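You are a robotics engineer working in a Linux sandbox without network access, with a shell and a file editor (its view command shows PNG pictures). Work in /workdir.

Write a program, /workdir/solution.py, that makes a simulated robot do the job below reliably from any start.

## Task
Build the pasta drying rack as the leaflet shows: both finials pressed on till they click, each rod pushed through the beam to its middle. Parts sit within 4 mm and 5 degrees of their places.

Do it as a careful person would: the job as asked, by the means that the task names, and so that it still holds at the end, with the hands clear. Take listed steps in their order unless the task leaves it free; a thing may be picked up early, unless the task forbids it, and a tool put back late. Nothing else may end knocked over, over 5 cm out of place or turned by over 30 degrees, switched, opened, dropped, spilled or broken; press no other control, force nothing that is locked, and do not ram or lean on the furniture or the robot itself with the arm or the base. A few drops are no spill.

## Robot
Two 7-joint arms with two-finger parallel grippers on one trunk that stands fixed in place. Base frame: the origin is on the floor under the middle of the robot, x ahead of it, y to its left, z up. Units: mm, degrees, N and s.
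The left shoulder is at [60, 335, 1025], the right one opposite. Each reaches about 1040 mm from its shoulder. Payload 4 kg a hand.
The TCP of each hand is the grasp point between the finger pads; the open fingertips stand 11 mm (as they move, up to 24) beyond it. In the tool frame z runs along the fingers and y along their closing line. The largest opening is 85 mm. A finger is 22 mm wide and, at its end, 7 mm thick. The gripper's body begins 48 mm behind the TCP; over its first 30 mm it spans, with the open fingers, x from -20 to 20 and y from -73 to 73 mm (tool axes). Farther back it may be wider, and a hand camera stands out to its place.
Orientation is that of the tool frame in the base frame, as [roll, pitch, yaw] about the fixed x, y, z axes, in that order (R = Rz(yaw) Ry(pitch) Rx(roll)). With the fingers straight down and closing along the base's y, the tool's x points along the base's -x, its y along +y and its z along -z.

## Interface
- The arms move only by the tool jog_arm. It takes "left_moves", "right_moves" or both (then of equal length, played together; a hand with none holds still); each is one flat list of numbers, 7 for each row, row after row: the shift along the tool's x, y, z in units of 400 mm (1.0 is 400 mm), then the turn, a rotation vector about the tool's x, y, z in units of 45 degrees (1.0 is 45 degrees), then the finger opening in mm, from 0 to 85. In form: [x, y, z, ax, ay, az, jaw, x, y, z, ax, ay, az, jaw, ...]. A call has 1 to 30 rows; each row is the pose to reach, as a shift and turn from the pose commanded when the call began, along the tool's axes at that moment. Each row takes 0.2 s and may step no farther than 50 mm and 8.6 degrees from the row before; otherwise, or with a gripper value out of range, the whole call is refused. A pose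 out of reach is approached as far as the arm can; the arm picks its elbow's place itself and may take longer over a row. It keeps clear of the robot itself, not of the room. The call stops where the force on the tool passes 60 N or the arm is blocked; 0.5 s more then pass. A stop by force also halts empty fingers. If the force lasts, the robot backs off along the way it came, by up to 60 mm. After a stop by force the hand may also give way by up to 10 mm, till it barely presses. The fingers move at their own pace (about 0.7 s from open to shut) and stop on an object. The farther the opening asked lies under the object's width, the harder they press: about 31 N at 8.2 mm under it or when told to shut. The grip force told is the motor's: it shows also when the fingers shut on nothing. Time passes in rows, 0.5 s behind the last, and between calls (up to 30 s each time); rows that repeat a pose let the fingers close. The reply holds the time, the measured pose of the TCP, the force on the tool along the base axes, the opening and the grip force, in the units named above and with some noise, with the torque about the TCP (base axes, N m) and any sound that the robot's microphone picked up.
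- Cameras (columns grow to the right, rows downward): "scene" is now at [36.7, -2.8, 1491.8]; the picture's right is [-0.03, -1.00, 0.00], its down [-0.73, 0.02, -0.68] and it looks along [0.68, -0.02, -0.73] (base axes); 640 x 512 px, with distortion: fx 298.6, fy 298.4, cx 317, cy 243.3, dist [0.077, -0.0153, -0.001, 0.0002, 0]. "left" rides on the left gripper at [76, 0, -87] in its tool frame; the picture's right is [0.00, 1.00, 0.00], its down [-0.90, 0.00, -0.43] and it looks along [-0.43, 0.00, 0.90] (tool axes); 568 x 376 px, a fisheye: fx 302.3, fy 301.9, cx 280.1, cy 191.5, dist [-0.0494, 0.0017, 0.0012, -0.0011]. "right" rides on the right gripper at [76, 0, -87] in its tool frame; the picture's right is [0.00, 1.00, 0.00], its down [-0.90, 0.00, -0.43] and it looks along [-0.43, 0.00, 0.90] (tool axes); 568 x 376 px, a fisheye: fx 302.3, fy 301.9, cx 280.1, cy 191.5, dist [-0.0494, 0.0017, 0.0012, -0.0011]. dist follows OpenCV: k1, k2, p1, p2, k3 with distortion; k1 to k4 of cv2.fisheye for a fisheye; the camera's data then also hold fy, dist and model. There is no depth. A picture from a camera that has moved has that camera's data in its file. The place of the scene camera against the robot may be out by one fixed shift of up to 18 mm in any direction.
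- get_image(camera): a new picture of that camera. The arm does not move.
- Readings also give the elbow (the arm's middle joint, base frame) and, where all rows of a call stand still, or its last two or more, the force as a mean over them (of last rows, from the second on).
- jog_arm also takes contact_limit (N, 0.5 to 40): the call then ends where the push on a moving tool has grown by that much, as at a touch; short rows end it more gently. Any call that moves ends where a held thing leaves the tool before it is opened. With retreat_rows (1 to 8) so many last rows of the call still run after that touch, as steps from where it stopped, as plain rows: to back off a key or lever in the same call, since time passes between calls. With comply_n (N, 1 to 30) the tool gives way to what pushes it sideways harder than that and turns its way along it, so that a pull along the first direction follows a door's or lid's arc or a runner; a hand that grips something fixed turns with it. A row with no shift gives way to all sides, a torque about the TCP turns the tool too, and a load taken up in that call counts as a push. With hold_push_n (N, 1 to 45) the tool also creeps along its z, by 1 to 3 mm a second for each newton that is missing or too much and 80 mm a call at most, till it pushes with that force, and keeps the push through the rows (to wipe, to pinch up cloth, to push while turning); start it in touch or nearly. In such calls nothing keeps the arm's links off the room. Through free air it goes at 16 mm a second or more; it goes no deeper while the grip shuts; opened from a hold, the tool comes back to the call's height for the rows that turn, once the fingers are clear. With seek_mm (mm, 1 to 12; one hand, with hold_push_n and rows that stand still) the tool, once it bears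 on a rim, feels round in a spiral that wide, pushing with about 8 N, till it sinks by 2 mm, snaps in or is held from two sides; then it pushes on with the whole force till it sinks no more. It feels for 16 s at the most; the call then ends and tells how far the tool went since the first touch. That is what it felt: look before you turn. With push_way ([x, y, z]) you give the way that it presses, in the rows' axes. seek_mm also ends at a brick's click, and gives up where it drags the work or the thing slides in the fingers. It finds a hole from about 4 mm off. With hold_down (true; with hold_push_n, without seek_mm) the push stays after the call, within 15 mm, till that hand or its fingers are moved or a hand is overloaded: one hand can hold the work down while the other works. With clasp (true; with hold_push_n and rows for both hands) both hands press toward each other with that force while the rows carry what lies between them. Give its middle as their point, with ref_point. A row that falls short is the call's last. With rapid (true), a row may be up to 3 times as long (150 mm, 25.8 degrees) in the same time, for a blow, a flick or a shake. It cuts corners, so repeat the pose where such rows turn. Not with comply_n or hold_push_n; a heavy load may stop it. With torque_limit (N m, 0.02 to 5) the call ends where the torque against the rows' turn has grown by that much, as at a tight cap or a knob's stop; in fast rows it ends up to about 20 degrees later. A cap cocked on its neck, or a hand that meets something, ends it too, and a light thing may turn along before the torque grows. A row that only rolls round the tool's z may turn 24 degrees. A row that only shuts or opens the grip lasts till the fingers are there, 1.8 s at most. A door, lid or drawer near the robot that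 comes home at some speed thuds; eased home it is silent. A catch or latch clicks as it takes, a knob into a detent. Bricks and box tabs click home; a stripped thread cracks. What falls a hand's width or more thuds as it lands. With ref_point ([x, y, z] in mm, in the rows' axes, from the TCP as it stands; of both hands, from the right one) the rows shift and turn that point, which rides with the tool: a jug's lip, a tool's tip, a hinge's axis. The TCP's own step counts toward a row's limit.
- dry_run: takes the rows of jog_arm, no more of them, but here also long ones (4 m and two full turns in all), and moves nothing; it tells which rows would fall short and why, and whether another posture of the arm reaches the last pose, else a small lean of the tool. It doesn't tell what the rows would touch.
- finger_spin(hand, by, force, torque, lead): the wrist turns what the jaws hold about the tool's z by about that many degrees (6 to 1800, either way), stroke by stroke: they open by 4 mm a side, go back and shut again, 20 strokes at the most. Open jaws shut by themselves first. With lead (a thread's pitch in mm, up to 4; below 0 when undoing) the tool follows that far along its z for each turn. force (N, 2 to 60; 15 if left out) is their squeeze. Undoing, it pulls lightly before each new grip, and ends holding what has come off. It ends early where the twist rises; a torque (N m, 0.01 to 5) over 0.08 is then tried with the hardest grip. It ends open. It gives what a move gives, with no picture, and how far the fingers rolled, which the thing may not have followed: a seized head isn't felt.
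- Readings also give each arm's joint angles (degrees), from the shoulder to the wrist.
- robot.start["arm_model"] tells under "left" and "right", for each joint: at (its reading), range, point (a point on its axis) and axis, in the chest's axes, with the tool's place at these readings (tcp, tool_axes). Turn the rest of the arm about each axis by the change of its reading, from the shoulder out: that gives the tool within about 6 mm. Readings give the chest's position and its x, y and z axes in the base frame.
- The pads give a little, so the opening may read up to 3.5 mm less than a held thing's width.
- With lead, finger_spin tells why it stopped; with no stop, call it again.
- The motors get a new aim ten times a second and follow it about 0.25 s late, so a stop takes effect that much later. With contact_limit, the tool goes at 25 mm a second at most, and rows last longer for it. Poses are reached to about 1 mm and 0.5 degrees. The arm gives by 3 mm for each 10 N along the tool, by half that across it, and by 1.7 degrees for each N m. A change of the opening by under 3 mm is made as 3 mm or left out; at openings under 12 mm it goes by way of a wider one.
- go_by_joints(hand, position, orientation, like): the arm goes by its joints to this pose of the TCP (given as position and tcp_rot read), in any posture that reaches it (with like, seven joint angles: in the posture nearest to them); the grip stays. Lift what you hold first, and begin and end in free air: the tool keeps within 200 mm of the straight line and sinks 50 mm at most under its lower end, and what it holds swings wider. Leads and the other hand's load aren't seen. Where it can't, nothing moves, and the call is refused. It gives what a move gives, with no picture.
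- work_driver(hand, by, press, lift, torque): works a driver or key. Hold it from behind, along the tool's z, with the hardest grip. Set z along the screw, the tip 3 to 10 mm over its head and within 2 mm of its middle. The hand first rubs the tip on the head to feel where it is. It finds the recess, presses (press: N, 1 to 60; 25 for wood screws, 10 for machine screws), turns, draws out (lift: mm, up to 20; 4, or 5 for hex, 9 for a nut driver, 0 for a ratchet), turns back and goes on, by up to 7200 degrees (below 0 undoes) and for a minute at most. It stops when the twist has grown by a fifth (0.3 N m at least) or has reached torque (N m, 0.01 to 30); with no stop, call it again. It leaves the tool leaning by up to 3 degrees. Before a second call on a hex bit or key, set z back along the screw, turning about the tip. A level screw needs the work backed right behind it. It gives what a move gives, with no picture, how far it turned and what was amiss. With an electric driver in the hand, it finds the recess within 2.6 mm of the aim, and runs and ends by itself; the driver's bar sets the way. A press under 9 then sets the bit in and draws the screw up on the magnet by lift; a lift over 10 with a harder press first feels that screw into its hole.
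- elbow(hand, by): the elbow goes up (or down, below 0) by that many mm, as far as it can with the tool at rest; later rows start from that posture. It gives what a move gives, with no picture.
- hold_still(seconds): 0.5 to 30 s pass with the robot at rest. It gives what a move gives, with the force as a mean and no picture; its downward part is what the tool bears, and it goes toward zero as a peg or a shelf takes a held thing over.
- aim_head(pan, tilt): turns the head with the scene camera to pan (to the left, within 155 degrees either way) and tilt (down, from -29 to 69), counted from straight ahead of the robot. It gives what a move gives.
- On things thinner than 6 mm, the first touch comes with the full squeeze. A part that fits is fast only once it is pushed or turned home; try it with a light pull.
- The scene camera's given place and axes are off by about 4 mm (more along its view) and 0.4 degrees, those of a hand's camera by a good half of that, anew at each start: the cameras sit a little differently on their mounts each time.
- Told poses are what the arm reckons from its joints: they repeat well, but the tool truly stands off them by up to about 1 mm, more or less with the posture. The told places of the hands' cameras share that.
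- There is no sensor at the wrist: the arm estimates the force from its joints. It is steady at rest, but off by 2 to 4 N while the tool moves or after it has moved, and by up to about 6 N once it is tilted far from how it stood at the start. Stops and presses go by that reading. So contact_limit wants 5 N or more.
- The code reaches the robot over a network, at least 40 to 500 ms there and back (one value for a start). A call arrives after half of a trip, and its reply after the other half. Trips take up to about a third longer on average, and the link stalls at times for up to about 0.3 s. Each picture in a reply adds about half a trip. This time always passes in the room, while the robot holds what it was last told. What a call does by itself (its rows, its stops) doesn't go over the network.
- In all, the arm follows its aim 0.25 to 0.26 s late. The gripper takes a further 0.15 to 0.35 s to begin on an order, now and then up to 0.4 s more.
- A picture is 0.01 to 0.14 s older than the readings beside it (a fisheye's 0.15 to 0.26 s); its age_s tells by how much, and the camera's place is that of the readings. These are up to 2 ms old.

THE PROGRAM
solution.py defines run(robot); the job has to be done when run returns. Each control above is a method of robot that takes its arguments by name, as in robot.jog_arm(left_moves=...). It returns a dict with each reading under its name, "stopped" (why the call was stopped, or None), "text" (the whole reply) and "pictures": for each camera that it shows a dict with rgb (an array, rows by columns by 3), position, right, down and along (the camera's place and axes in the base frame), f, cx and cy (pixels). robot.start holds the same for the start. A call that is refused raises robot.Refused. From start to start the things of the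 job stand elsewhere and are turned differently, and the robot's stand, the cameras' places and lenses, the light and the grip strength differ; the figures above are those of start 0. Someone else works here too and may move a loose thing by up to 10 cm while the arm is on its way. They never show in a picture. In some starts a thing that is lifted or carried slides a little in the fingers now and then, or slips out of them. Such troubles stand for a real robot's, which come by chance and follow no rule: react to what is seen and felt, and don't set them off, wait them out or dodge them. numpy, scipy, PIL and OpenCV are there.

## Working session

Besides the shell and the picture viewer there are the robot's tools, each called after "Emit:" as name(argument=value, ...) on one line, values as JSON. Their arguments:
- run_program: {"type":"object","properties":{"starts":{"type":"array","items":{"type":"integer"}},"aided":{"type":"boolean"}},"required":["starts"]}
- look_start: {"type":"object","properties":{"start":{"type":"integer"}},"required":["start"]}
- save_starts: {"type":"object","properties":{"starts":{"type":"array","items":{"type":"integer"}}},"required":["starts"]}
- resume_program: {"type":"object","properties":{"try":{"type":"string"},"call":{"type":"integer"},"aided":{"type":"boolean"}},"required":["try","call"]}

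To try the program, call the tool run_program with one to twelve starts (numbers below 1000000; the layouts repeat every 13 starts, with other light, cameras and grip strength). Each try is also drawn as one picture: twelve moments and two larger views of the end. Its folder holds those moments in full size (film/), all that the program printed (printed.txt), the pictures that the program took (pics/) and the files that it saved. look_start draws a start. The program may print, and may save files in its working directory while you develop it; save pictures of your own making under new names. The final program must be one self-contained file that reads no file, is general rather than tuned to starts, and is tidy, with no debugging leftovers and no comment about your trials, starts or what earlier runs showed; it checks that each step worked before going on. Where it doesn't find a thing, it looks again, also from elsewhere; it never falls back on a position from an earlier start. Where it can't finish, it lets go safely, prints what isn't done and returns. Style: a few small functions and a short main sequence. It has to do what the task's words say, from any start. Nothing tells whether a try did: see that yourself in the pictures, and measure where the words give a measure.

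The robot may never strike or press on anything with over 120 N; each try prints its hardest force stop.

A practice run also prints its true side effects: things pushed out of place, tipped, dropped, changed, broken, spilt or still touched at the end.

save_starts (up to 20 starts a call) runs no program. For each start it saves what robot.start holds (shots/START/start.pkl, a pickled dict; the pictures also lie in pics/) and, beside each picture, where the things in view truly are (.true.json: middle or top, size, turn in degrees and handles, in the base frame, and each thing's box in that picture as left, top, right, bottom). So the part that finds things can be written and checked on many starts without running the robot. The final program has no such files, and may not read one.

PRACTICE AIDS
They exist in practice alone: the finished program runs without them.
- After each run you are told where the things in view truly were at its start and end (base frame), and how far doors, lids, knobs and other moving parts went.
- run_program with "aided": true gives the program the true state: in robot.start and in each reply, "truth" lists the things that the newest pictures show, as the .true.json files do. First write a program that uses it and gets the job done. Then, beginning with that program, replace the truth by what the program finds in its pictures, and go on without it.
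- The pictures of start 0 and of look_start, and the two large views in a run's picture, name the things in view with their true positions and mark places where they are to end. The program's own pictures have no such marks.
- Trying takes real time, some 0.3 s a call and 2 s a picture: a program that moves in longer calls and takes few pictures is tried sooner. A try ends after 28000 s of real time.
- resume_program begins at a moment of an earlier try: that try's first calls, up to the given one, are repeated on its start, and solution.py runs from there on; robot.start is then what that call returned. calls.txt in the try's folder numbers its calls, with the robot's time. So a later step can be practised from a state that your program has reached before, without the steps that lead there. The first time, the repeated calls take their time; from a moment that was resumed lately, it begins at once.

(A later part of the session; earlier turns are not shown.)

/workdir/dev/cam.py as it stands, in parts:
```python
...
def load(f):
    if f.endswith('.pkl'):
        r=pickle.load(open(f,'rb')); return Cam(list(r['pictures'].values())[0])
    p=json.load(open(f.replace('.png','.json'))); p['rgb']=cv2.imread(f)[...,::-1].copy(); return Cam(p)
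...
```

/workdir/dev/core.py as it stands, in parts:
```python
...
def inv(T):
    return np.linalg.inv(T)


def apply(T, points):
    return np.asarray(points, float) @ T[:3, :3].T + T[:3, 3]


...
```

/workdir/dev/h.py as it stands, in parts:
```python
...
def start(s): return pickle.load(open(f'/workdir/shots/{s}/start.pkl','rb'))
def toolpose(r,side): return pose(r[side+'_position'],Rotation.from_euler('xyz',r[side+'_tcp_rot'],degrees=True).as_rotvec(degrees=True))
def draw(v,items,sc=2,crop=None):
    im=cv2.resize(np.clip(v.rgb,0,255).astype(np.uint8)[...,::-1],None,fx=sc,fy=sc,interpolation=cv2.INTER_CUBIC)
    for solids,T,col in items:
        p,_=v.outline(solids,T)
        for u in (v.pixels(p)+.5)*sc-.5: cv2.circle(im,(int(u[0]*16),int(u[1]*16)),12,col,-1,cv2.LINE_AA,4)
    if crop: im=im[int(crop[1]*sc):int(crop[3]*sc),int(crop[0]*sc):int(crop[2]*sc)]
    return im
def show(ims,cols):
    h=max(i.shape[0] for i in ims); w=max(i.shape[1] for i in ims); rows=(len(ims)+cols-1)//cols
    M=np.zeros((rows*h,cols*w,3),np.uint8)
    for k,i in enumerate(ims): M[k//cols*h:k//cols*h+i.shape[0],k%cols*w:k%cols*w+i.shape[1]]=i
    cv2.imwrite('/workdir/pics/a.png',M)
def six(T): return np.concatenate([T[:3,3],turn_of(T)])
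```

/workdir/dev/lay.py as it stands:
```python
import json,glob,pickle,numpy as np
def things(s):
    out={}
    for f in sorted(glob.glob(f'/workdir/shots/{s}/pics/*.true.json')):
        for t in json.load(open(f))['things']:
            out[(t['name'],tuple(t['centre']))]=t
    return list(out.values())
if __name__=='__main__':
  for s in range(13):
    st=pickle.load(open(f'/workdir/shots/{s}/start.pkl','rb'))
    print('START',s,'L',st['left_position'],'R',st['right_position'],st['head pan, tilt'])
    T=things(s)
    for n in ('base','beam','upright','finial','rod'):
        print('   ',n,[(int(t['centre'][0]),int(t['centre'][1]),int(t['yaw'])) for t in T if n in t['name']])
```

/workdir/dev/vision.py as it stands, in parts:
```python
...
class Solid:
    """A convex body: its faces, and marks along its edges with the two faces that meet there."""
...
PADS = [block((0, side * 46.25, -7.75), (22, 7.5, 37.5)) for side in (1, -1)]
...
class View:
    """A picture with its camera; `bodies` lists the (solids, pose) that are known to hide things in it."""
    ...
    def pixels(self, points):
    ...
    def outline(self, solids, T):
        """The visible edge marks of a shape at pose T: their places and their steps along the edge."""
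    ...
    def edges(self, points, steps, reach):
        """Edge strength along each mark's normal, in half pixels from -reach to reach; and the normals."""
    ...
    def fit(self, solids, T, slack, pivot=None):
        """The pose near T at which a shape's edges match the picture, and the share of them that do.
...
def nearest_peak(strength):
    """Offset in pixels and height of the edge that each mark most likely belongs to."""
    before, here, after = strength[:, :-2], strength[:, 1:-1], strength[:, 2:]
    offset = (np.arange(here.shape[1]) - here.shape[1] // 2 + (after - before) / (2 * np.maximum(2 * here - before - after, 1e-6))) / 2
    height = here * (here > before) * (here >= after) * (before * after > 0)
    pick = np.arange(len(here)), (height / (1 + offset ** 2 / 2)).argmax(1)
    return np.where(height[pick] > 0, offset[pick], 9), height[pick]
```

```bash
cd /workdir; for f in e5 e6 e7 e8 e9 t7; do echo "#### $f"; cat dev/$f.py; done; ls runs; ls shots/0 shots/0/pics; cat shots/0/pics/*scene.true.json | head -c 5000
```

```text
#### e5
def run(robot):
    L,R=arms(robot); f=dirv(3); L.jaw=0; R.jaw=60
    B=frame((603.5,-15,924.5),Z,X)
    held=inv(L.pose)@B
    H=frame((600,0,900),(0,s,s),(0,s,-s))
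    L.load=np.array([(*apply(held,(0,y,0)),22) for y in range(-165,166,30)])
    L.travel([H@inv(held)],world(2))
    L.load=np.zeros((0,4))
    B=L.pose@held
    G2=B@frame((-4,-45,0),(1,0,0),(0,1,0))
    R.travel([G2@pose((0,0,-120))],world(2)); snap(R,'hpre',names=['beam']); snap(R,'sc0','scene')
    R.move(G2,step=20); snap(R,'hat'); R.move(jaw=0); snap(R,'hgrip',names=['beam'])
    held=inv(R.pose)@B
    L.move(jaw=50); L.move(L.aim@pose((0,0,-90))); snap(R,'hdone',names=['beam'])
    L.travel([frame((600,330,1100),-Z,-Y)],world(2))
    R.load=np.array([(*apply(held,(0,y,0)),22) for y in range(-165,166,30)])
    P=BASE@pose((0,0,165))@inv(held)
    R.travel([up(P,90),P,P@pose((0,0,-100))],world(2))
    R.move(up(P,48)); snap(R,'bover',names=['beam','upright']); snap(R,'sc1','scene',names=['beam','upright'])
    R.move(up(P,-6),step=4,contact_limit=10); snap(R,'bdown',names=['beam','upright'])
    R.move(jaw=60); R.move(R.aim@pose((0,0,-100))); snap(R,'bdone',names=['beam','upright'])
    snap(R,'sc','scene',names=['beam','upright','base'])
#### e6
def finial2(a,c,pin,f,yaw,grasp=True):
    g=dirv(yaw)
    G=frame(c+Z*12+g*0,s*g-s*Z,s*g+s*Z)
    if grasp:
        a.travel([up(G,90),G],world(3))
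        a.move(up(G,30),jaw=44); snap(a,a.side+'fpre'); a.move(G,step=15); a.move(jaw=0); snap(a,a.side+'fgrip',names=['finial'])
        a.move(up(G,100))
    held=inv(G)@frame(c-Z*14,Z,g); held[1,3]=0
    P=frame(pin,Z,f)@inv(held)
    a.travel([up(P,70),up(P,-20),up(P,-90*f)],world(3))
    a.move(up(P,6)); snap(a,a.side+'fover',names=['finial'])
    for k in range(16):
        if not a.move(up(P,4-2*k),step=4,rest=3): break
        if a.force[2]>45: break
        if k%3==0: snap(a,a.side+'f%d'%k,names=['finial','beam'])
    snap(a,a.side+'fdown',names=['finial','beam'])
    a.move(a.pose); a.move(jaw=60); a.move(up(a.aim,-80*f+40*Z)); snap(a,a.side+'fdone',names=['finial','beam','upright','base'])
def run(robot):
    L,R=arms(robot); f=dirv(3); L.jaw=0; R.jaw=60
    finial2(L,np.array([662,90,754.]),apply(BASE,(0,150,194)),f,-60,False)
#### e7
def finial(a,c,pin,f,yaw):
    g=dirv(yaw)
    G=frame(c+Z*12+g*0,s*g-s*Z,s*g+s*Z)
    a.travel([up(G,90),G],world(3))
    a.move(up(G,30),jaw=44); a.move(G,step=15); a.move(jaw=0)
    a.move(up(G,100))
    held=inv(G)@frame(c-Z*14,Z,g); held[1,3]=0
    P=frame(pin,Z,f)@inv(held)
    a.travel([up(P,70),up(P,-20),up(P,-90*f)],world(3))
    a.move(up(P,15-0)@np.eye(4)); a.move(up(P,-60*f+15*Z)); snap(a,a.side+'fover',names=['finial','beam']); a.move(up(P,15))
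    for k in range(20):
        if not a.move(up(P,4-3*k),step=4,rest=2): break
        if a.force[2]>40 or 'heard' in a.reply: break
    a.move(up(P,-13)); a.move(jaw=60); a.move(up(a.aim,-80*f+40*Z)); snap(a,a.side+'fdone',names=['finial','beam','upright','base'])
def rod(a,c,yaw,hole,f,tag):
    u=dirv(yaw)
    G=frame(c-u*72+Z*12,s*u-s*Z,s*u+s*Z)
    a.travel([up(G,90),G],world(3))
    a.move(up(G,50),jaw=26); snap(a,tag+'pre'); a.move(G,step=15); a.move(jaw=0); snap(a,tag+'grip')
    held=inv(a.pose)@frame(c,Z,u); held[1,3]=0
    a.load=np.array([(*apply(held,(x,0,0)),12) for x in range(-90,100,30)])
    a.move(up(G,100)); snap(a,tag+'lift')
    P=frame(hole,Z,f)@inv(held)
    a.travel([up(P,-160*f),P],world(3))
    a.move(up(P,-120*f)); r=snap(a,tag+'near',names=['beam'])
    print([ (t['centre'],t['yaw'],t['tilt'],t['foot_top_z']) for t in r['truth'] if 'rod' in t['name'] and t['centre'][2]>800])
    for d in (-114,-110,-105,-98,-90,-80,-60,-30,0):
        a.move(up(P,d*f),step=4,rest=2); r=snap(a,tag+'in%d'%-d,names=['beam'])
        print([ (t['centre'],t['yaw'],t['tilt'],t['foot_top_z']) for t in r['truth'] if 'rod' in t['name'] and t['centre'][2]>800])
        b=[t for t in r['truth'] if 'beam' in t['name']][0]
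        if b['tilt']>4: break
    a.move(jaw=22); a.load=np.zeros((0,4)); a.move(up(a.aim,Z*60-f*40)); r=snap(a,tag+'done',names=['beam','base'])
    print([ (t['centre'],t['yaw'],t['tilt'],t['foot_top_z']) for t in r['truth'] if 'rod' in t['name'] and t['centre'][2]>800])
def run(robot):
    L,R=arms(robot); f=dirv(3); L.jaw=60; R.jaw=60
    L.travel([frame((600,330,1000),-Z,-Y)],world(3))
    finial(R,np.array([649,-89,754.]),apply(BASE,(0,-150,194)),f,30)
    R.travel([frame((600,-380,1000),-Z,Y)],world(3))
    rod(L,np.array([691,279,756.]),-22,apply(BASE,(0,115.5,165)),f,'r0')
#### e8
def run(robot):
    L,R=arms(robot); f=dirv(3); l=dirv(93); L.jaw=0; R.jaw=60
    P=up(L.pose,120*f); P[:3,3]=(716.1,29.4,943.5)
    tip=apply(BASE,(-14,115.5,165))
    for dy,dz,yaw in ((1.5,0,0),(-1.5,0,0),(0,1.5,0),(0,-1.5,0),(2.5,0,0),(-2.5,0,0),(0,0,2),(0,2.5,0),(0,-2.5,0),(4,0,0)):
        Q=pose(tip)@pose((0,0,0),(0,0,yaw))@pose(-tip)@up(P,dy*l+dz*Z)
        print('=== OFFSET',dy,dz,yaw)
        L.move(up(Q,-122*f))
        for d in (-106,-98,-70):
            L.move(up(Q,d*f),step=4,rest=2); r=snap(L,'t_%g_%g_%g_%d'%(dy,dz,yaw,-d))
            print('      ',[(t['name'][-4:],t['centre'],t['yaw'],t['tilt'],t['foot_top_z']) for t in r['truth'] if ('rod' in t['name'] and t['centre'][2]>800) or 'beam' in t['name'] or 'base' in t['name']])
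            b=[t for t in r['truth'] if 'beam' in t['name']][0]
            if b['centre'][0]>805: break
        L.move(up(Q,-122*f),step=6)
#### e9
def views(a,tag,world,targets):
    for k,(c,yaw,el,d,roll) in enumerate(targets):
        look=dirv(yaw)*np.cos(np.radians(el))-Z*np.sin(np.radians(el))
        C=frame(np.array(c)-look*d,look,Z+1e-3*dirv(yaw))@pose(turn=(0,0,roll))@pose(turn=(0,12,0))
        T=C@pose((-76,0,87))
        try: a.travel([T],world)
        except Trouble as e: print('skip',k,e); continue
        snap(a,'%s%s%d'%(tag,a.side,k))
def run(robot):
    L,R=arms(robot); W=world(3)
    L.move(jaw=85); R.move(jaw=85)
    c=(794,-82,860)
    views(L,'c',W,[(c,-10,45,330,0),(c,-10,45,330,90),(c,-10,45,330,180),(c,-40,35,330,0),(c,-70,40,380,0),(c,-60,55,330,90),(c,0,25,330,0),((786,68,950),0,20,220,0),((786,68,950),-60,15,220,0),((723,357,756),-20,70,230,0),((723,357,756),-20,70,230,90),((723,357,756),-20,70,230,180)])
    L.travel([frame((600,330,1000),-Z,-Y)],W)
    views(R,'c',W,[(c,10,45,330,0),(c,10,45,330,90),(c,10,45,330,-90),(c,10,45,330,180),(c,40,35,330,0),(c,70,40,380,0),(c,0,25,330,0),((801,-232,950),0,20,220,0),((801,-232,950),50,15,220,0),((700,-400,756),0,70,230,0),((700,-400,756),0,70,230,90)])
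#### t7
from h import *
from scipy.optimize import least_squares
B0=pose((794,-82,753.5),(0,0,2.9)); BE=B0@pose((0,0,178.5))
parts=[('base',B0),('upright',B0@pose((0,150,100))),('upright',B0@pose((0,-150,100))),('beam',BE),('finial',BE@pose((0,150,29))),('finial',BE@pose((0,-150,29))),('rod',BE@pose((0,115.5,0)))]
parts+=[('rod',pose((x,y,756),(0,0,a))) for x,y,a in ((739,395,-22),(723,357,-22),(707,318,-22),(670,-365,39),(696,-397,39),(723,-430,39),(749,-463,39))]
obs=[];pics=[];ims=[]
for f in sorted(glob.glob('/workdir/runs/017_start0/c*.pkl')):
    r=pickle.load(open(f,'rb')); side,pic=list(r['pictures'].items())[0]
    v=View(pic); pics.append((side,v)); items=[]
    v.bodies=[(fingers(85),r['pose'])]+[(SHAPES[k],T) for k,T in parts]
    rack=[Solid(apply(inv(B0)@T,s.corners),s.hides) for k,T in parts[:4] for s in SHAPES[k]] if 0 else None
    D=np.eye(4)
    for j in (3,0,1,2)+tuple(range(4,len(parts))):
        k,T=parts[j]
        if j>6 and np.linalg.norm(T[:3,3]-v.pose[:3,3])>300: continue
        if j<=6 and any(n in f for n in ('t9','t10','t11')): continue
        F,q=v.fit(SHAPES[k],D@T,(4,4,4,.5,.5,.5) if j==3 or j==7 or j==10 else (2,2,2,.3,.3,.3),v.pose if j==3 else None)
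        if j==3: D=F@inv(T); v.bodies=[(fingers(85),r['pose'])]+[(SHAPES[k_],D@T_) for k_,T_ in parts]
        p,st=v.outline(SHAPES[k],F)
        if len(p)<12 or q<.4: continue
        s,n=v.edges(p,st,3); o,h=nearest_peak(s); ok=(abs(o)<1.5)&(h>10)
        w=np.linalg.norm(v.pixels(p+.01*st)-v.pixels(p),axis=1).clip(0,.05)/.05
        obs.append((len(pics)-1,j,apply(inv(F),p[ok]),v.pixels(p[ok])+o[ok,None]*n[ok],n[ok],np.sqrt(w[ok]),st[ok]@F[:3,:3]))
        items.append((SHAPES[k],F,(255,0,0)))
    ims.append(draw(v,items,1.7))
show([ims[i] for i in (0,6,8,9,16,19)],2)
kinds=['base','upright','beam','finial','rod']; NP=len(parts); NI=len(pics)
poses=[v.pose.copy() for s,v in pics]
def px(v,C,P):
    p=apply(inv(C),P); r=np.hypot(p[:,:1],p[:,1:2]); a=np.arctan2(r,p[:,2:]); return p[:,:2]/r*a*np.polyval([*v.dist[::-1],1],a*a)*v.focal+v.middle
def unpack(x): return x[:12].reshape(2,6),x[12:27].reshape(5,3),x[27:27+6*NP].reshape(-1,6),x[27+6*NP:].reshape(-1,6)
half={'base':(55,175,13.5),'upright':(14,14,107),'beam':(14,175,15),'finial':(14,14,14),'rod':(100,6,6)}
def res(x,detail=False):
    M,S,P,I=unpack(x); out=[]
    Cs=[poses[i]@pose(*I[i].reshape(2,3))@pose(*M[int(s=='right')].reshape(2,3)) for i,(s,v) in enumerate(pics)]
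    Ts=[T@pose(*P[j].reshape(2,3)) for j,(k,T) in enumerate(parts)]
    for i,j,loc,uv,n,w,_ in obs:
        k=parts[j][0]; out.append(((px(pics[i][1],Cs[i],apply(Ts[j],loc*(1+S[kinds.index(k)]/half[k])))-uv)*n).sum(1)*w)
    if detail: return out
    return np.concatenate(out+[(I/(.6,.6,.6,.08,.08,.08)).ravel(),(P/(1,1,.5,.3,.3,.5)).ravel()*.5,(S/np.array([(1,.05,1),(1,1,.3),(1,.05,1),(1,1,1),(1,1,1)])).ravel()])
x=np.zeros(27+6*NP+6*NI)
for it in range(5):
    r0=res(x); J=np.array([(res(x+1e-3*e)-r0)/1e-3 for e in np.eye(len(x))]).T
    w=1/(1+(r0/.5)**2); w[-(6*NI+6*NP+15):]=1
    x=x-np.linalg.solve(J.T*w@J,J.T*w@r0)
M,S,P,I=unpack(x); print('mount',M); print(dict(zip(kinds,S.round(2).tolist()))); print(P); print(I.std(0), np.median(abs(res(x))))
pickle.dump({'left':pose(*M[0].reshape(2,3)),'right':pose(*M[1].reshape(2,3))},open('mount0.pkl','wb'))
Cs=[poses[i]@pose(*I[i].reshape(2,3))@pose(*M[int(s=='right')].reshape(2,3)) for i,(s,v) in enumerate(pics)]
pickle.dump((Cs,[(k,T@pose(*P[j].reshape(2,3))) for j,(k,T) in enumerate(parts)]),open('ba.pkl','wb'))
002_start12
003_start0
004_start0
005_start0
006_start0
007_start0
008_start0
009_start0
010_start0
011_start0
012_start0
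013_start0
014_start0
015_start0
016_start0
017_start0
shots/0:
pics
start.pkl

shots/0/pics:
000_left.json
000_left.png
000_left.true.json
000_right.json
000_right.png
000_right.true.json
000_scene.json
000_scene.png
000_scene.true.json
{"time_s": 0.0, "things": [{"name": "pasta rack base", "centre": [794.0, -82.0, 753.0], "size": [350.0, 110.0, 27.0], "yaw": -87.0, "tilt": 0, "foot_top_z": [740.0, 767.0], "box": [284, 214, 387, 247]}, {"name": "rack upright", "centre": [584.0, 108.0, 754.0], "size": [28.0, 28.0, 215.0], "yaw": -97.0, "tilt": 90, "foot_top_z": [740.0, 768.0], "box": [241, 272, 311, 288]}, {"name": "rack upright", "centre": [584.0, -137.0, 754.0], "size": [28.0, 28.0, 215.0], "yaw": -92.0, "tilt": 90, "foot_top_z": [740.0, 768.0], "box": [321, 271, 392, 284]}, {"name": "rack beam", "centre": [523.0, -15.0, 755.0], "size": [350.0, 28.0, 30.0], "yaw": 90.0, "tilt": 0, "foot_top_z": [740.0, 770.0], "box": [256, 286, 379, 304]}, {"name": "drying rod", "centre": [739.0, 395.0, 756.0], "size": [12.0, 12.0, 200.0], "yaw": -112.0, "tilt": 90, "foot_top_z": [750.0, 762.0], "box": [171, 225, 210, 268]}, {"name": "drying rod", "centre": [723.0, 357.0, 756.0], "size": [12.0, 12.0, 200.0], "yaw": -112.0, "tilt": 90, "foot_top_z": [750.0, 762.0], "box": [182, 228, 222, 271]}, {"name": "drying rod", "centre": [707.0, 318.0, 756.0], "size": [12.0, 12.0, 200.0], "yaw": -112.0, "tilt": 90, "foot_top_z": [750.0, 762.0], "box": [194, 230, 232, 275]}, {"name": "drying rod", "centre": [691.0, 279.0, 756.0], "size": [12.0, 12.0, 200.0], "yaw": -112.0, "tilt": 90, "foot_top_z": [750.0, 762.0], "box": [206, 233, 242, 278]}, {"name": "drying rod", "centre": [670.0, -365.0, 756.0], "size": [12.0, 12.0, 200.0], "yaw": -51.0, "tilt": 90, "foot_top_z": [750.0, 762.0], "box": [398, 236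, 452, 274]}, {"name": "drying rod", "centre": [696.0, -397.0, 756.0], "size": [12.0, 12.0, 200.0], "yaw": -51.0, "tilt": 90, "foot_top_z": [750.0, 762.0], "box": [406, 230, 459, 267]}, {"name": "drying rod", "centre": [723.0, -430.0, 756.0], "size": [12.0, 12.0, 200.0], "yaw": -51.0, "tilt": 90, "foot_top_z": [750.0, 762.0], "box": [413, 225, 467, 260]}, {"name": "drying rod", "centre": [749.0, -463.0, 756.0], "size": [12.0, 12.0, 200.0], "yaw": -51.0, "tilt": 90, "foot_top_z": [750.0, 762.0], "box": [421, 219, 475, 253]}, {"name": "rack finial", "centre": [662.0, 90.0, 754.0], "size": [28.0, 28.0, 28.0], "yaw": -144.0, "tilt": 0, "foot_top_z": [740.0, 767.0], "box": [279, 255, 288, 266]}, {"name": "rack finial", "centre": [649.0, -89.0, 754.0], "size": [28.0, 28.0, 28.0], "yaw": -161.0, "tilt": 0, "foot_top_z": [740.0, 767.0], "box": [335, 257, 344, 268]}]}
```

View /workdir/start0/pics/000_scene.png

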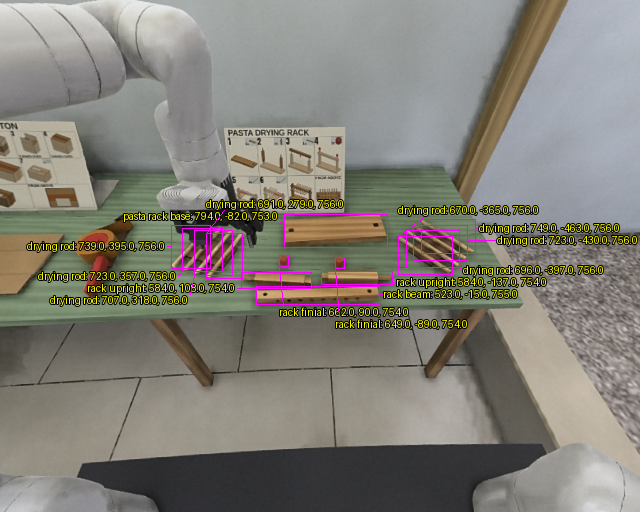

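View /workdir/start0/pics/000_left.png

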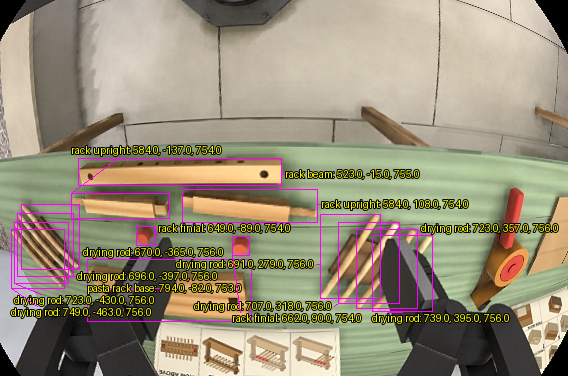

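```bash
cd /workdir/dev; cat > t8.py <<'E'
from h import *
M=pickle.load(open('mount0.pkl','rb'))
ims=[]
for side in ('left','right'):
    fs=sorted(glob.glob(f'/workdir/runs/017_start0/c{side}*.pkl'))
    rs=[pickle.load(open(f,'rb')) for f in fs]
    med=np.median([r['pictures'][side]['rgb'] for r in rs],0)
    r=rs[0]; pic=dict(r['pictures'][side]); pic['rgb']=med
    v=View(pic,M[side]); v.rgb=255*(v.rgb/255)**.6
    print(r['last'][side+'_width'])
    ims.append(draw(v,[(PADS,r['pose'],(0,0,255))],6,(110,215,220,350)))
    ims.append(draw(v,[(PADS,r['pose'],(0,0,255))],6,(340,215,450,350)))
show(ims,2)
E
python t8.py
```

```text
85.3
85.3
```

View /workdir/pics/a.png

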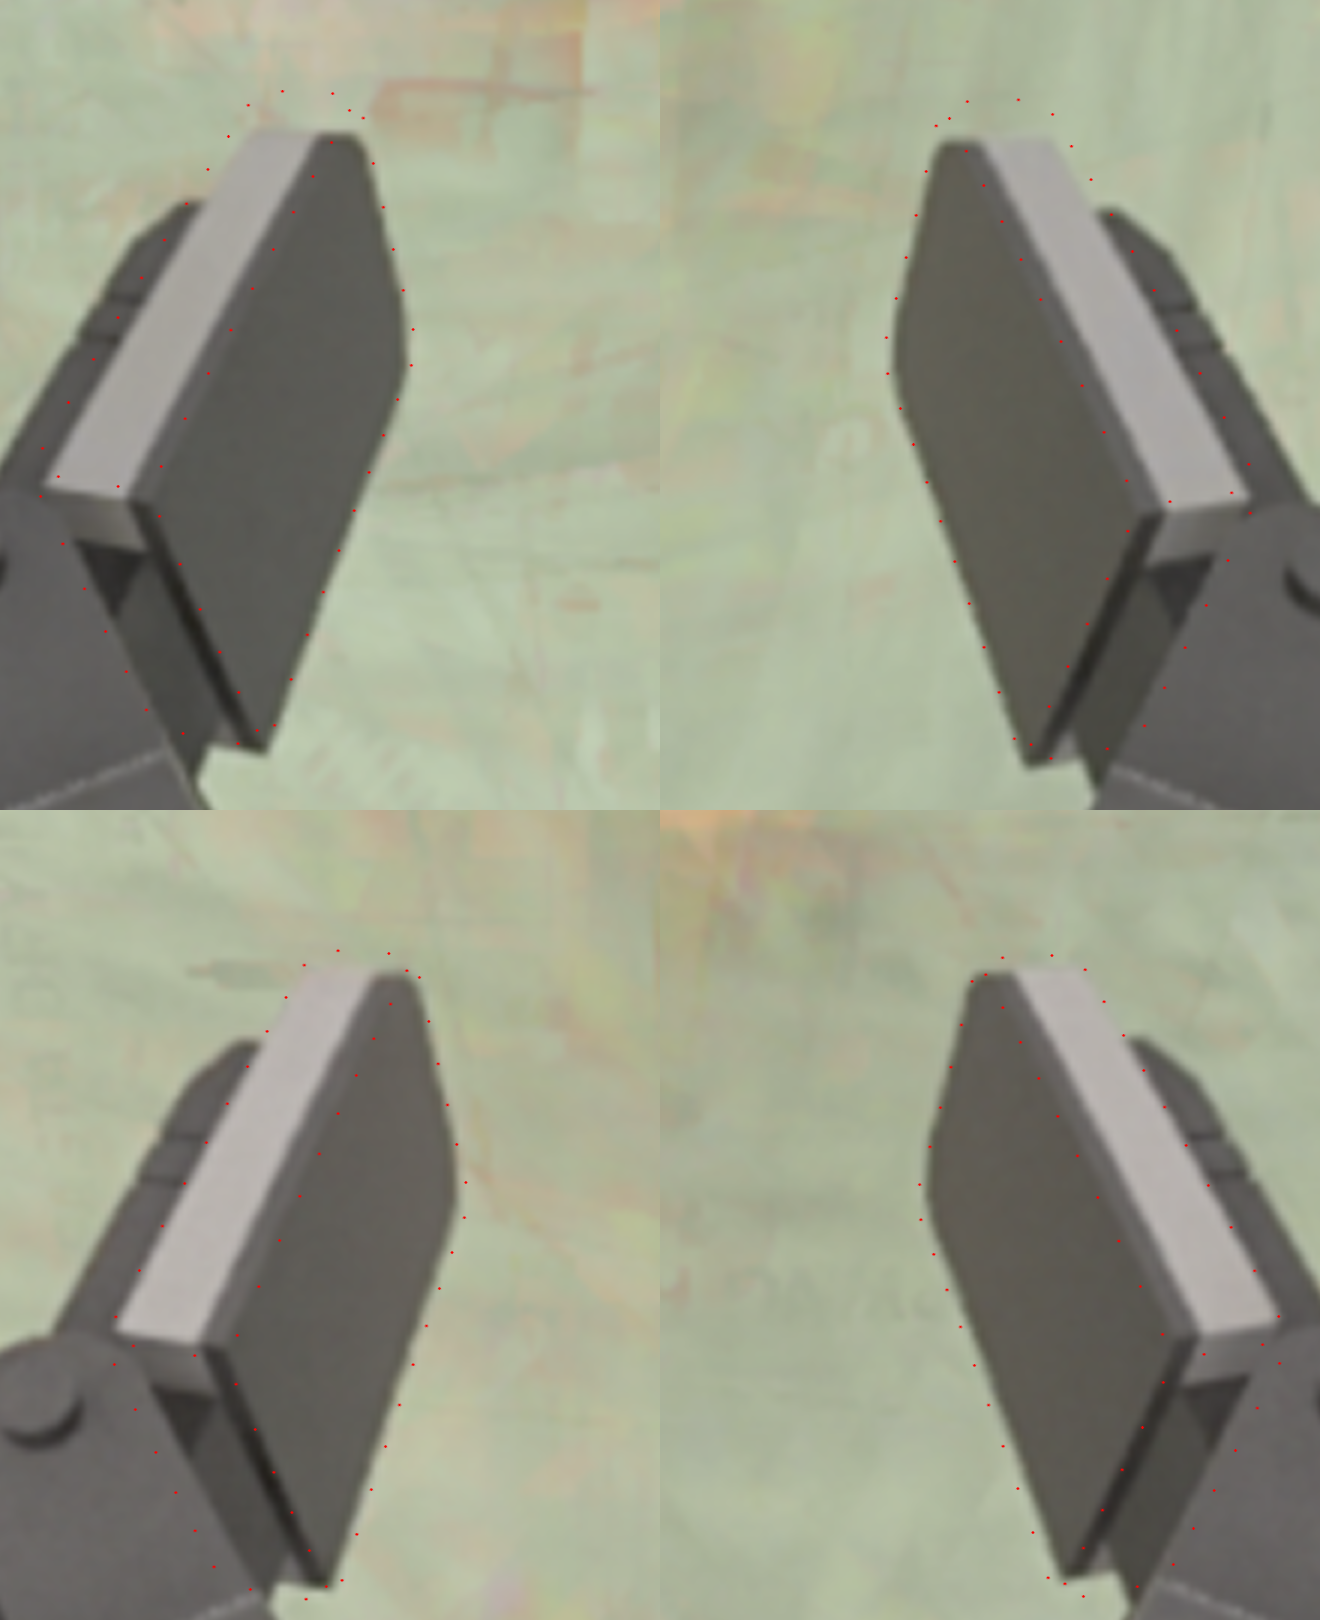

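```bash
cd /workdir/dev; cat > t9.py <<'E'
from h import *
def pads(y0,skew,zb,r,zt=11,w=11):
    face=[(s*(w-r+r*np.cos(a)),zt-r+r*np.sin(a)) for s in (1,-1) for a in np.radians([0,30,60,90])]+[(w,zb),(-w,zb)]
    return [Solid([(x,side*(y0+skew*x/22+t),z) for x,z in face for t in (0,.02)]) for side in (1,-1)]
views=[]
for s in range(13):
    st=start(s)
    for side in ('left','right'): views.append((View(st['pictures'][side]),toolpose(st,side)))
if __name__=='__main__':
  for prm in [(43.15,1,-26.5,r) for r in (3,4,5,6)]+[(43.15,1,zb,4) for zb in (-28,-27,-26)]+[(43.15,k,-26.5,4) for k in (0,.5,1.5,2)]:
    P=pads(*prm); D=[];E=[];Q=[]
    for v,T in views:
        F,q=v.fit(P,T,(3,3,3,.25,.25,.25),T); D.append(six(inv(T)@F)); Q.append(q)
        p,st=v.outline(P,F); o,h=nearest_peak(v.edges(p,st,3)[0]); E.append(np.mean(np.minimum(abs(o),1.5)))
    print(prm,np.median(D,0),np.std(D,0),round(np.mean(E),3),round(np.mean(Q),2),round(min(Q),2))
  P=pads(43.15,1,-26.5,4); ims=[]
  for v,T in views[:4]:
    F,q=v.fit(P,T,(3,3,3,.25,.25,.25),T); v.rgb=255*(v.rgb/255)**.6; ims.append(draw(v,[(P,F,(0,0,255))],5,(110,215,220,350)));ims.append(draw(v,[(P,F,(0,0,255))],5,(340,215,450,350)))
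  show(ims,4)
E
python t9.py
```

```text
(43.15, 1, -26.5, 3) [ 1.09 -0.11  0.95  0.01 -0.01 -0.  ] [1.39 1.62 2.61 0.03 0.01 0.01] 0.505 0.88 0.78
(43.15, 1, -26.5, 4) [ 1.08 -0.12  0.9   0.02 -0.01 -0.  ] [1.4  1.62 2.61 0.04 0.01 0.01] 0.486 0.88 0.82
(43.15, 1, -26.5, 5) [ 1.08 -0.12  1.    0.02 -0.01 -0.01] [1.4  1.63 2.62 0.04 0.01 0.02] 0.474 0.88 0.81
(43.15, 1, -26.5, 6) [ 1.07 -0.11  0.98  0.01 -0.01 -0.  ] [1.4  1.62 2.63 0.03 0.01 0.02] 0.466 0.91 0.85
(43.15, 1, -28, 4) [ 1.07 -0.1   1.26  0.01 -0.01  0.  ] [1.4  1.62 2.57 0.04 0.01 0.01] 0.536 0.83 0.76
(43.15, 1, -27, 4) [ 1.08 -0.12  1.31  0.01 -0.01 -0.01] [1.4  1.62 2.6  0.03 0.01 0.01] 0.5 0.88 0.82
(43.15, 1, -26, 4) [ 1.08 -0.11  0.56  0.02 -0.01  0.  ] [1.4  1.62 2.6  0.04 0.01 0.01] 0.495 0.87 0.81
(43.15, 0, -26.5, 4) [ 1.83 -0.11  1.04  0.01 -0.01  0.01] [1.38 1.62 2.65 0.05 0.01 0.03] 0.557 0.68 0.59
(43.15, 0.5, -26.5, 4) [ 1.47 -0.11  0.99  0.01 -0.01  0.01] [1.39 1.62 2.64 0.04 0.01 0.02] 0.562 0.71 0.65
(43.15, 1.5, -26.5, 4) [ 0.79 -0.1   0.77  0.01 -0.   -0.01] [1.41 1.63 2.58 0.03 0.01 0.01] 0.531 0.85 0.81
(43.15, 2, -26.5, 4) [ 0.39 -0.09  0.75  0.02  0.   -0.  ] [1.42 1.63 2.52 0.02 0.01 0.01] 0.684 0.71 0.59
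```

View /workdir/pics/a.png

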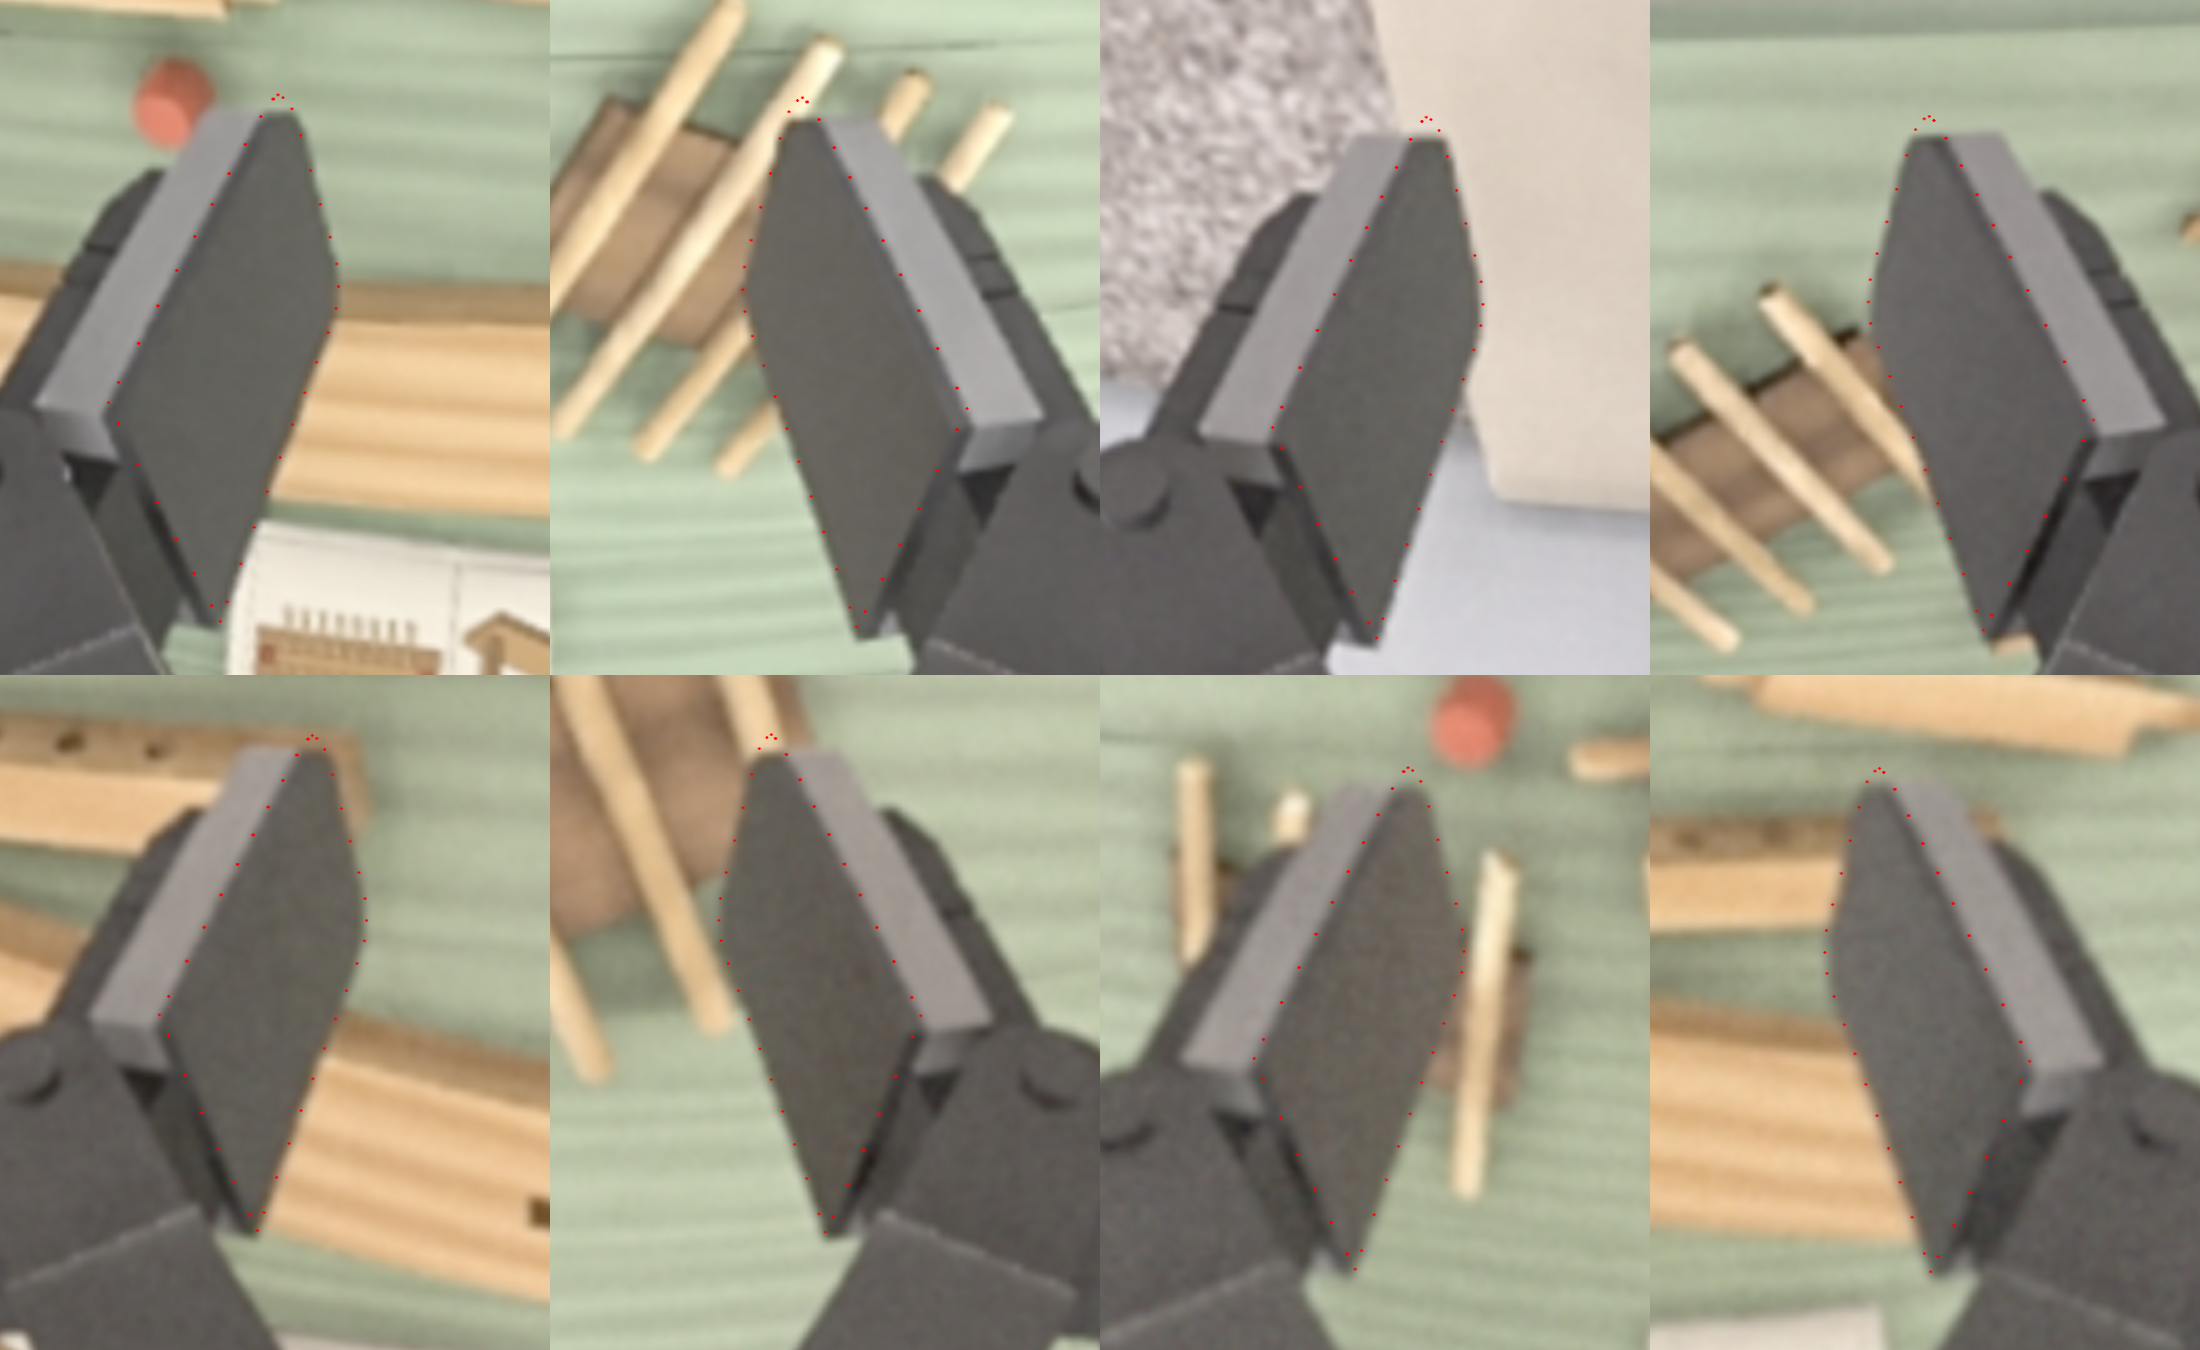

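```bash
cd /workdir/dev; cat > t10.py <<'E'
from t9 import *
from scipy.optimize import least_squares
V=np.array([(11,-26.5),(11,4),(5,11),(-5,11),(-11,5),(-11,-27)],float)
def P3(V,side): return np.column_stack([V[:,0],side*(43.15+V[:,0]/22),V[:,1]])
def mk(V): return [Solid(np.vstack([P3(V,s),P3(V,s)+(0,s*.02,0)])) for s in (1,-1)]
for it in range(4):
    obs=[];D=[];Q=[]
    for v,T in views:
        F,q=v.fit(mk(V),T,(3,3,3,.1,.1,.1),T); D.append(six(inv(T)@F)); Q.append(q)
        for s in (1,-1):
            P=apply(F,P3(V,s))
            for i in range(len(V)):
                a,b=P[i],P[(i+1)%len(V)]; t=np.linspace(.2,.8,6)[:,None]; p=a+(b-a)*t; st=np.tile(b-a,(6,1))
                S,n=v.edges(p,st,3); o,h=nearest_peak(S); ok=(abs(o)<2.8)&(h>8)
                obs.append((v,F,s,i,t[ok],v.pixels(p[ok])+o[ok,None]*n[ok],n[ok]))
    def res(x,detail=False):
        W=V+x.reshape(-1,2); out=[]
        for v,F,s,i,t,uv,n in obs:
            P=apply(F,P3(W,s)); out.append(((v.pixels(P[i]+(P[(i+1)%len(V)]-P[i])*t)-uv)*n).sum(1))
        return out if detail else np.concatenate(out+[x*.5])
    x=least_squares(res,np.zeros(V.size),loss='cauchy',f_scale=.4,max_nfev=8).x
    r=res(x,True); print([round(float(np.median(abs(np.concatenate([a for a,o in zip(r,obs) if o[3]==i])))),2) for i in range(len(V))])
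    V=V+x.reshape(-1,2); print(V.round(2).tolist(),np.mean(D,0),np.std(D,0),np.mean(Q),min(Q))
M=pickle.load(open('mount0.pkl','rb'))
for (v,T),side in zip(views,('left','right')):
    w=View(start(0)['pictures'][side],M[side]); F,q=w.fit(mk(V),T,(3,3,3,.1,.1,.1),T); print(side,'with BA mount',six(inv(T)@F))
ims=[]
for v,T in views[4:8]:
    F,q=v.fit(mk(V),T,(3,3,3,.1,.1,.1),T); v.rgb=255*(v.rgb/255)**.6; ims.append(draw(v,[(mk(V),F,(0,0,255))],3,(110,215,450,370)))
show(ims,2)
E
python t10.py
```

```text
[0.06, 0.13, 0.17, 0.26, 0.14, 0.14]
[[11.04, -26.01], [11.07, 5.51], [6.12, 11.49], [-6.67, 10.65], [-11.4, 7.68], [-11.49, -27.49]] [ 1.13  0.01  1.6   0.   -0.    0.  ] [1.39 1.62 2.65 0.01 0.   0.  ] 0.8396481489245718 0.7758938014902073
[0.06, 0.25, 0.16, 0.18, 0.11, 0.11]
[[11.05, -25.99], [11.07, 5.63], [6.45, 11.67], [-7.9, 10.38], [-11.41, 7.63], [-11.47, -27.55]] [ 1.13  0.01  1.6   0.   -0.    0.  ] [1.4  1.63 2.65 0.01 0.   0.01] 0.8919940918300555 0.8457715674373767
[0.06, 0.24, 0.17, 0.14, 0.1, 0.11]
[[11.06, -25.97], [11.08, 5.55], [6.51, 11.73], [-8.24, 10.27], [-11.4, 7.37], [-11.46, -27.54]] [ 1.11  0.01  1.59  0.   -0.    0.  ] [1.41 1.63 2.65 0.01 0.   0.01] 0.8953037634121718 0.8347068540230402
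[0.06, 0.22, 0.17, 0.13, 0.11, 0.11]
[[11.07, -25.96], [11.09, 5.52], [6.56, 11.76], [-8.41, 10.24], [-11.39, 7.19], [-11.45, -27.54]] [ 1.1   0.01  1.58  0.   -0.    0.  ] [1.41 1.63 2.65 0.01 0.   0.01] 0.8946097808176542 0.8338564417825374
left with BA mount [ 1.12  0.07  0.71 -0.    0.   -0.  ]
right with BA mount [-0.44  0.95  0.37  0.01  0.   -0.01]
```

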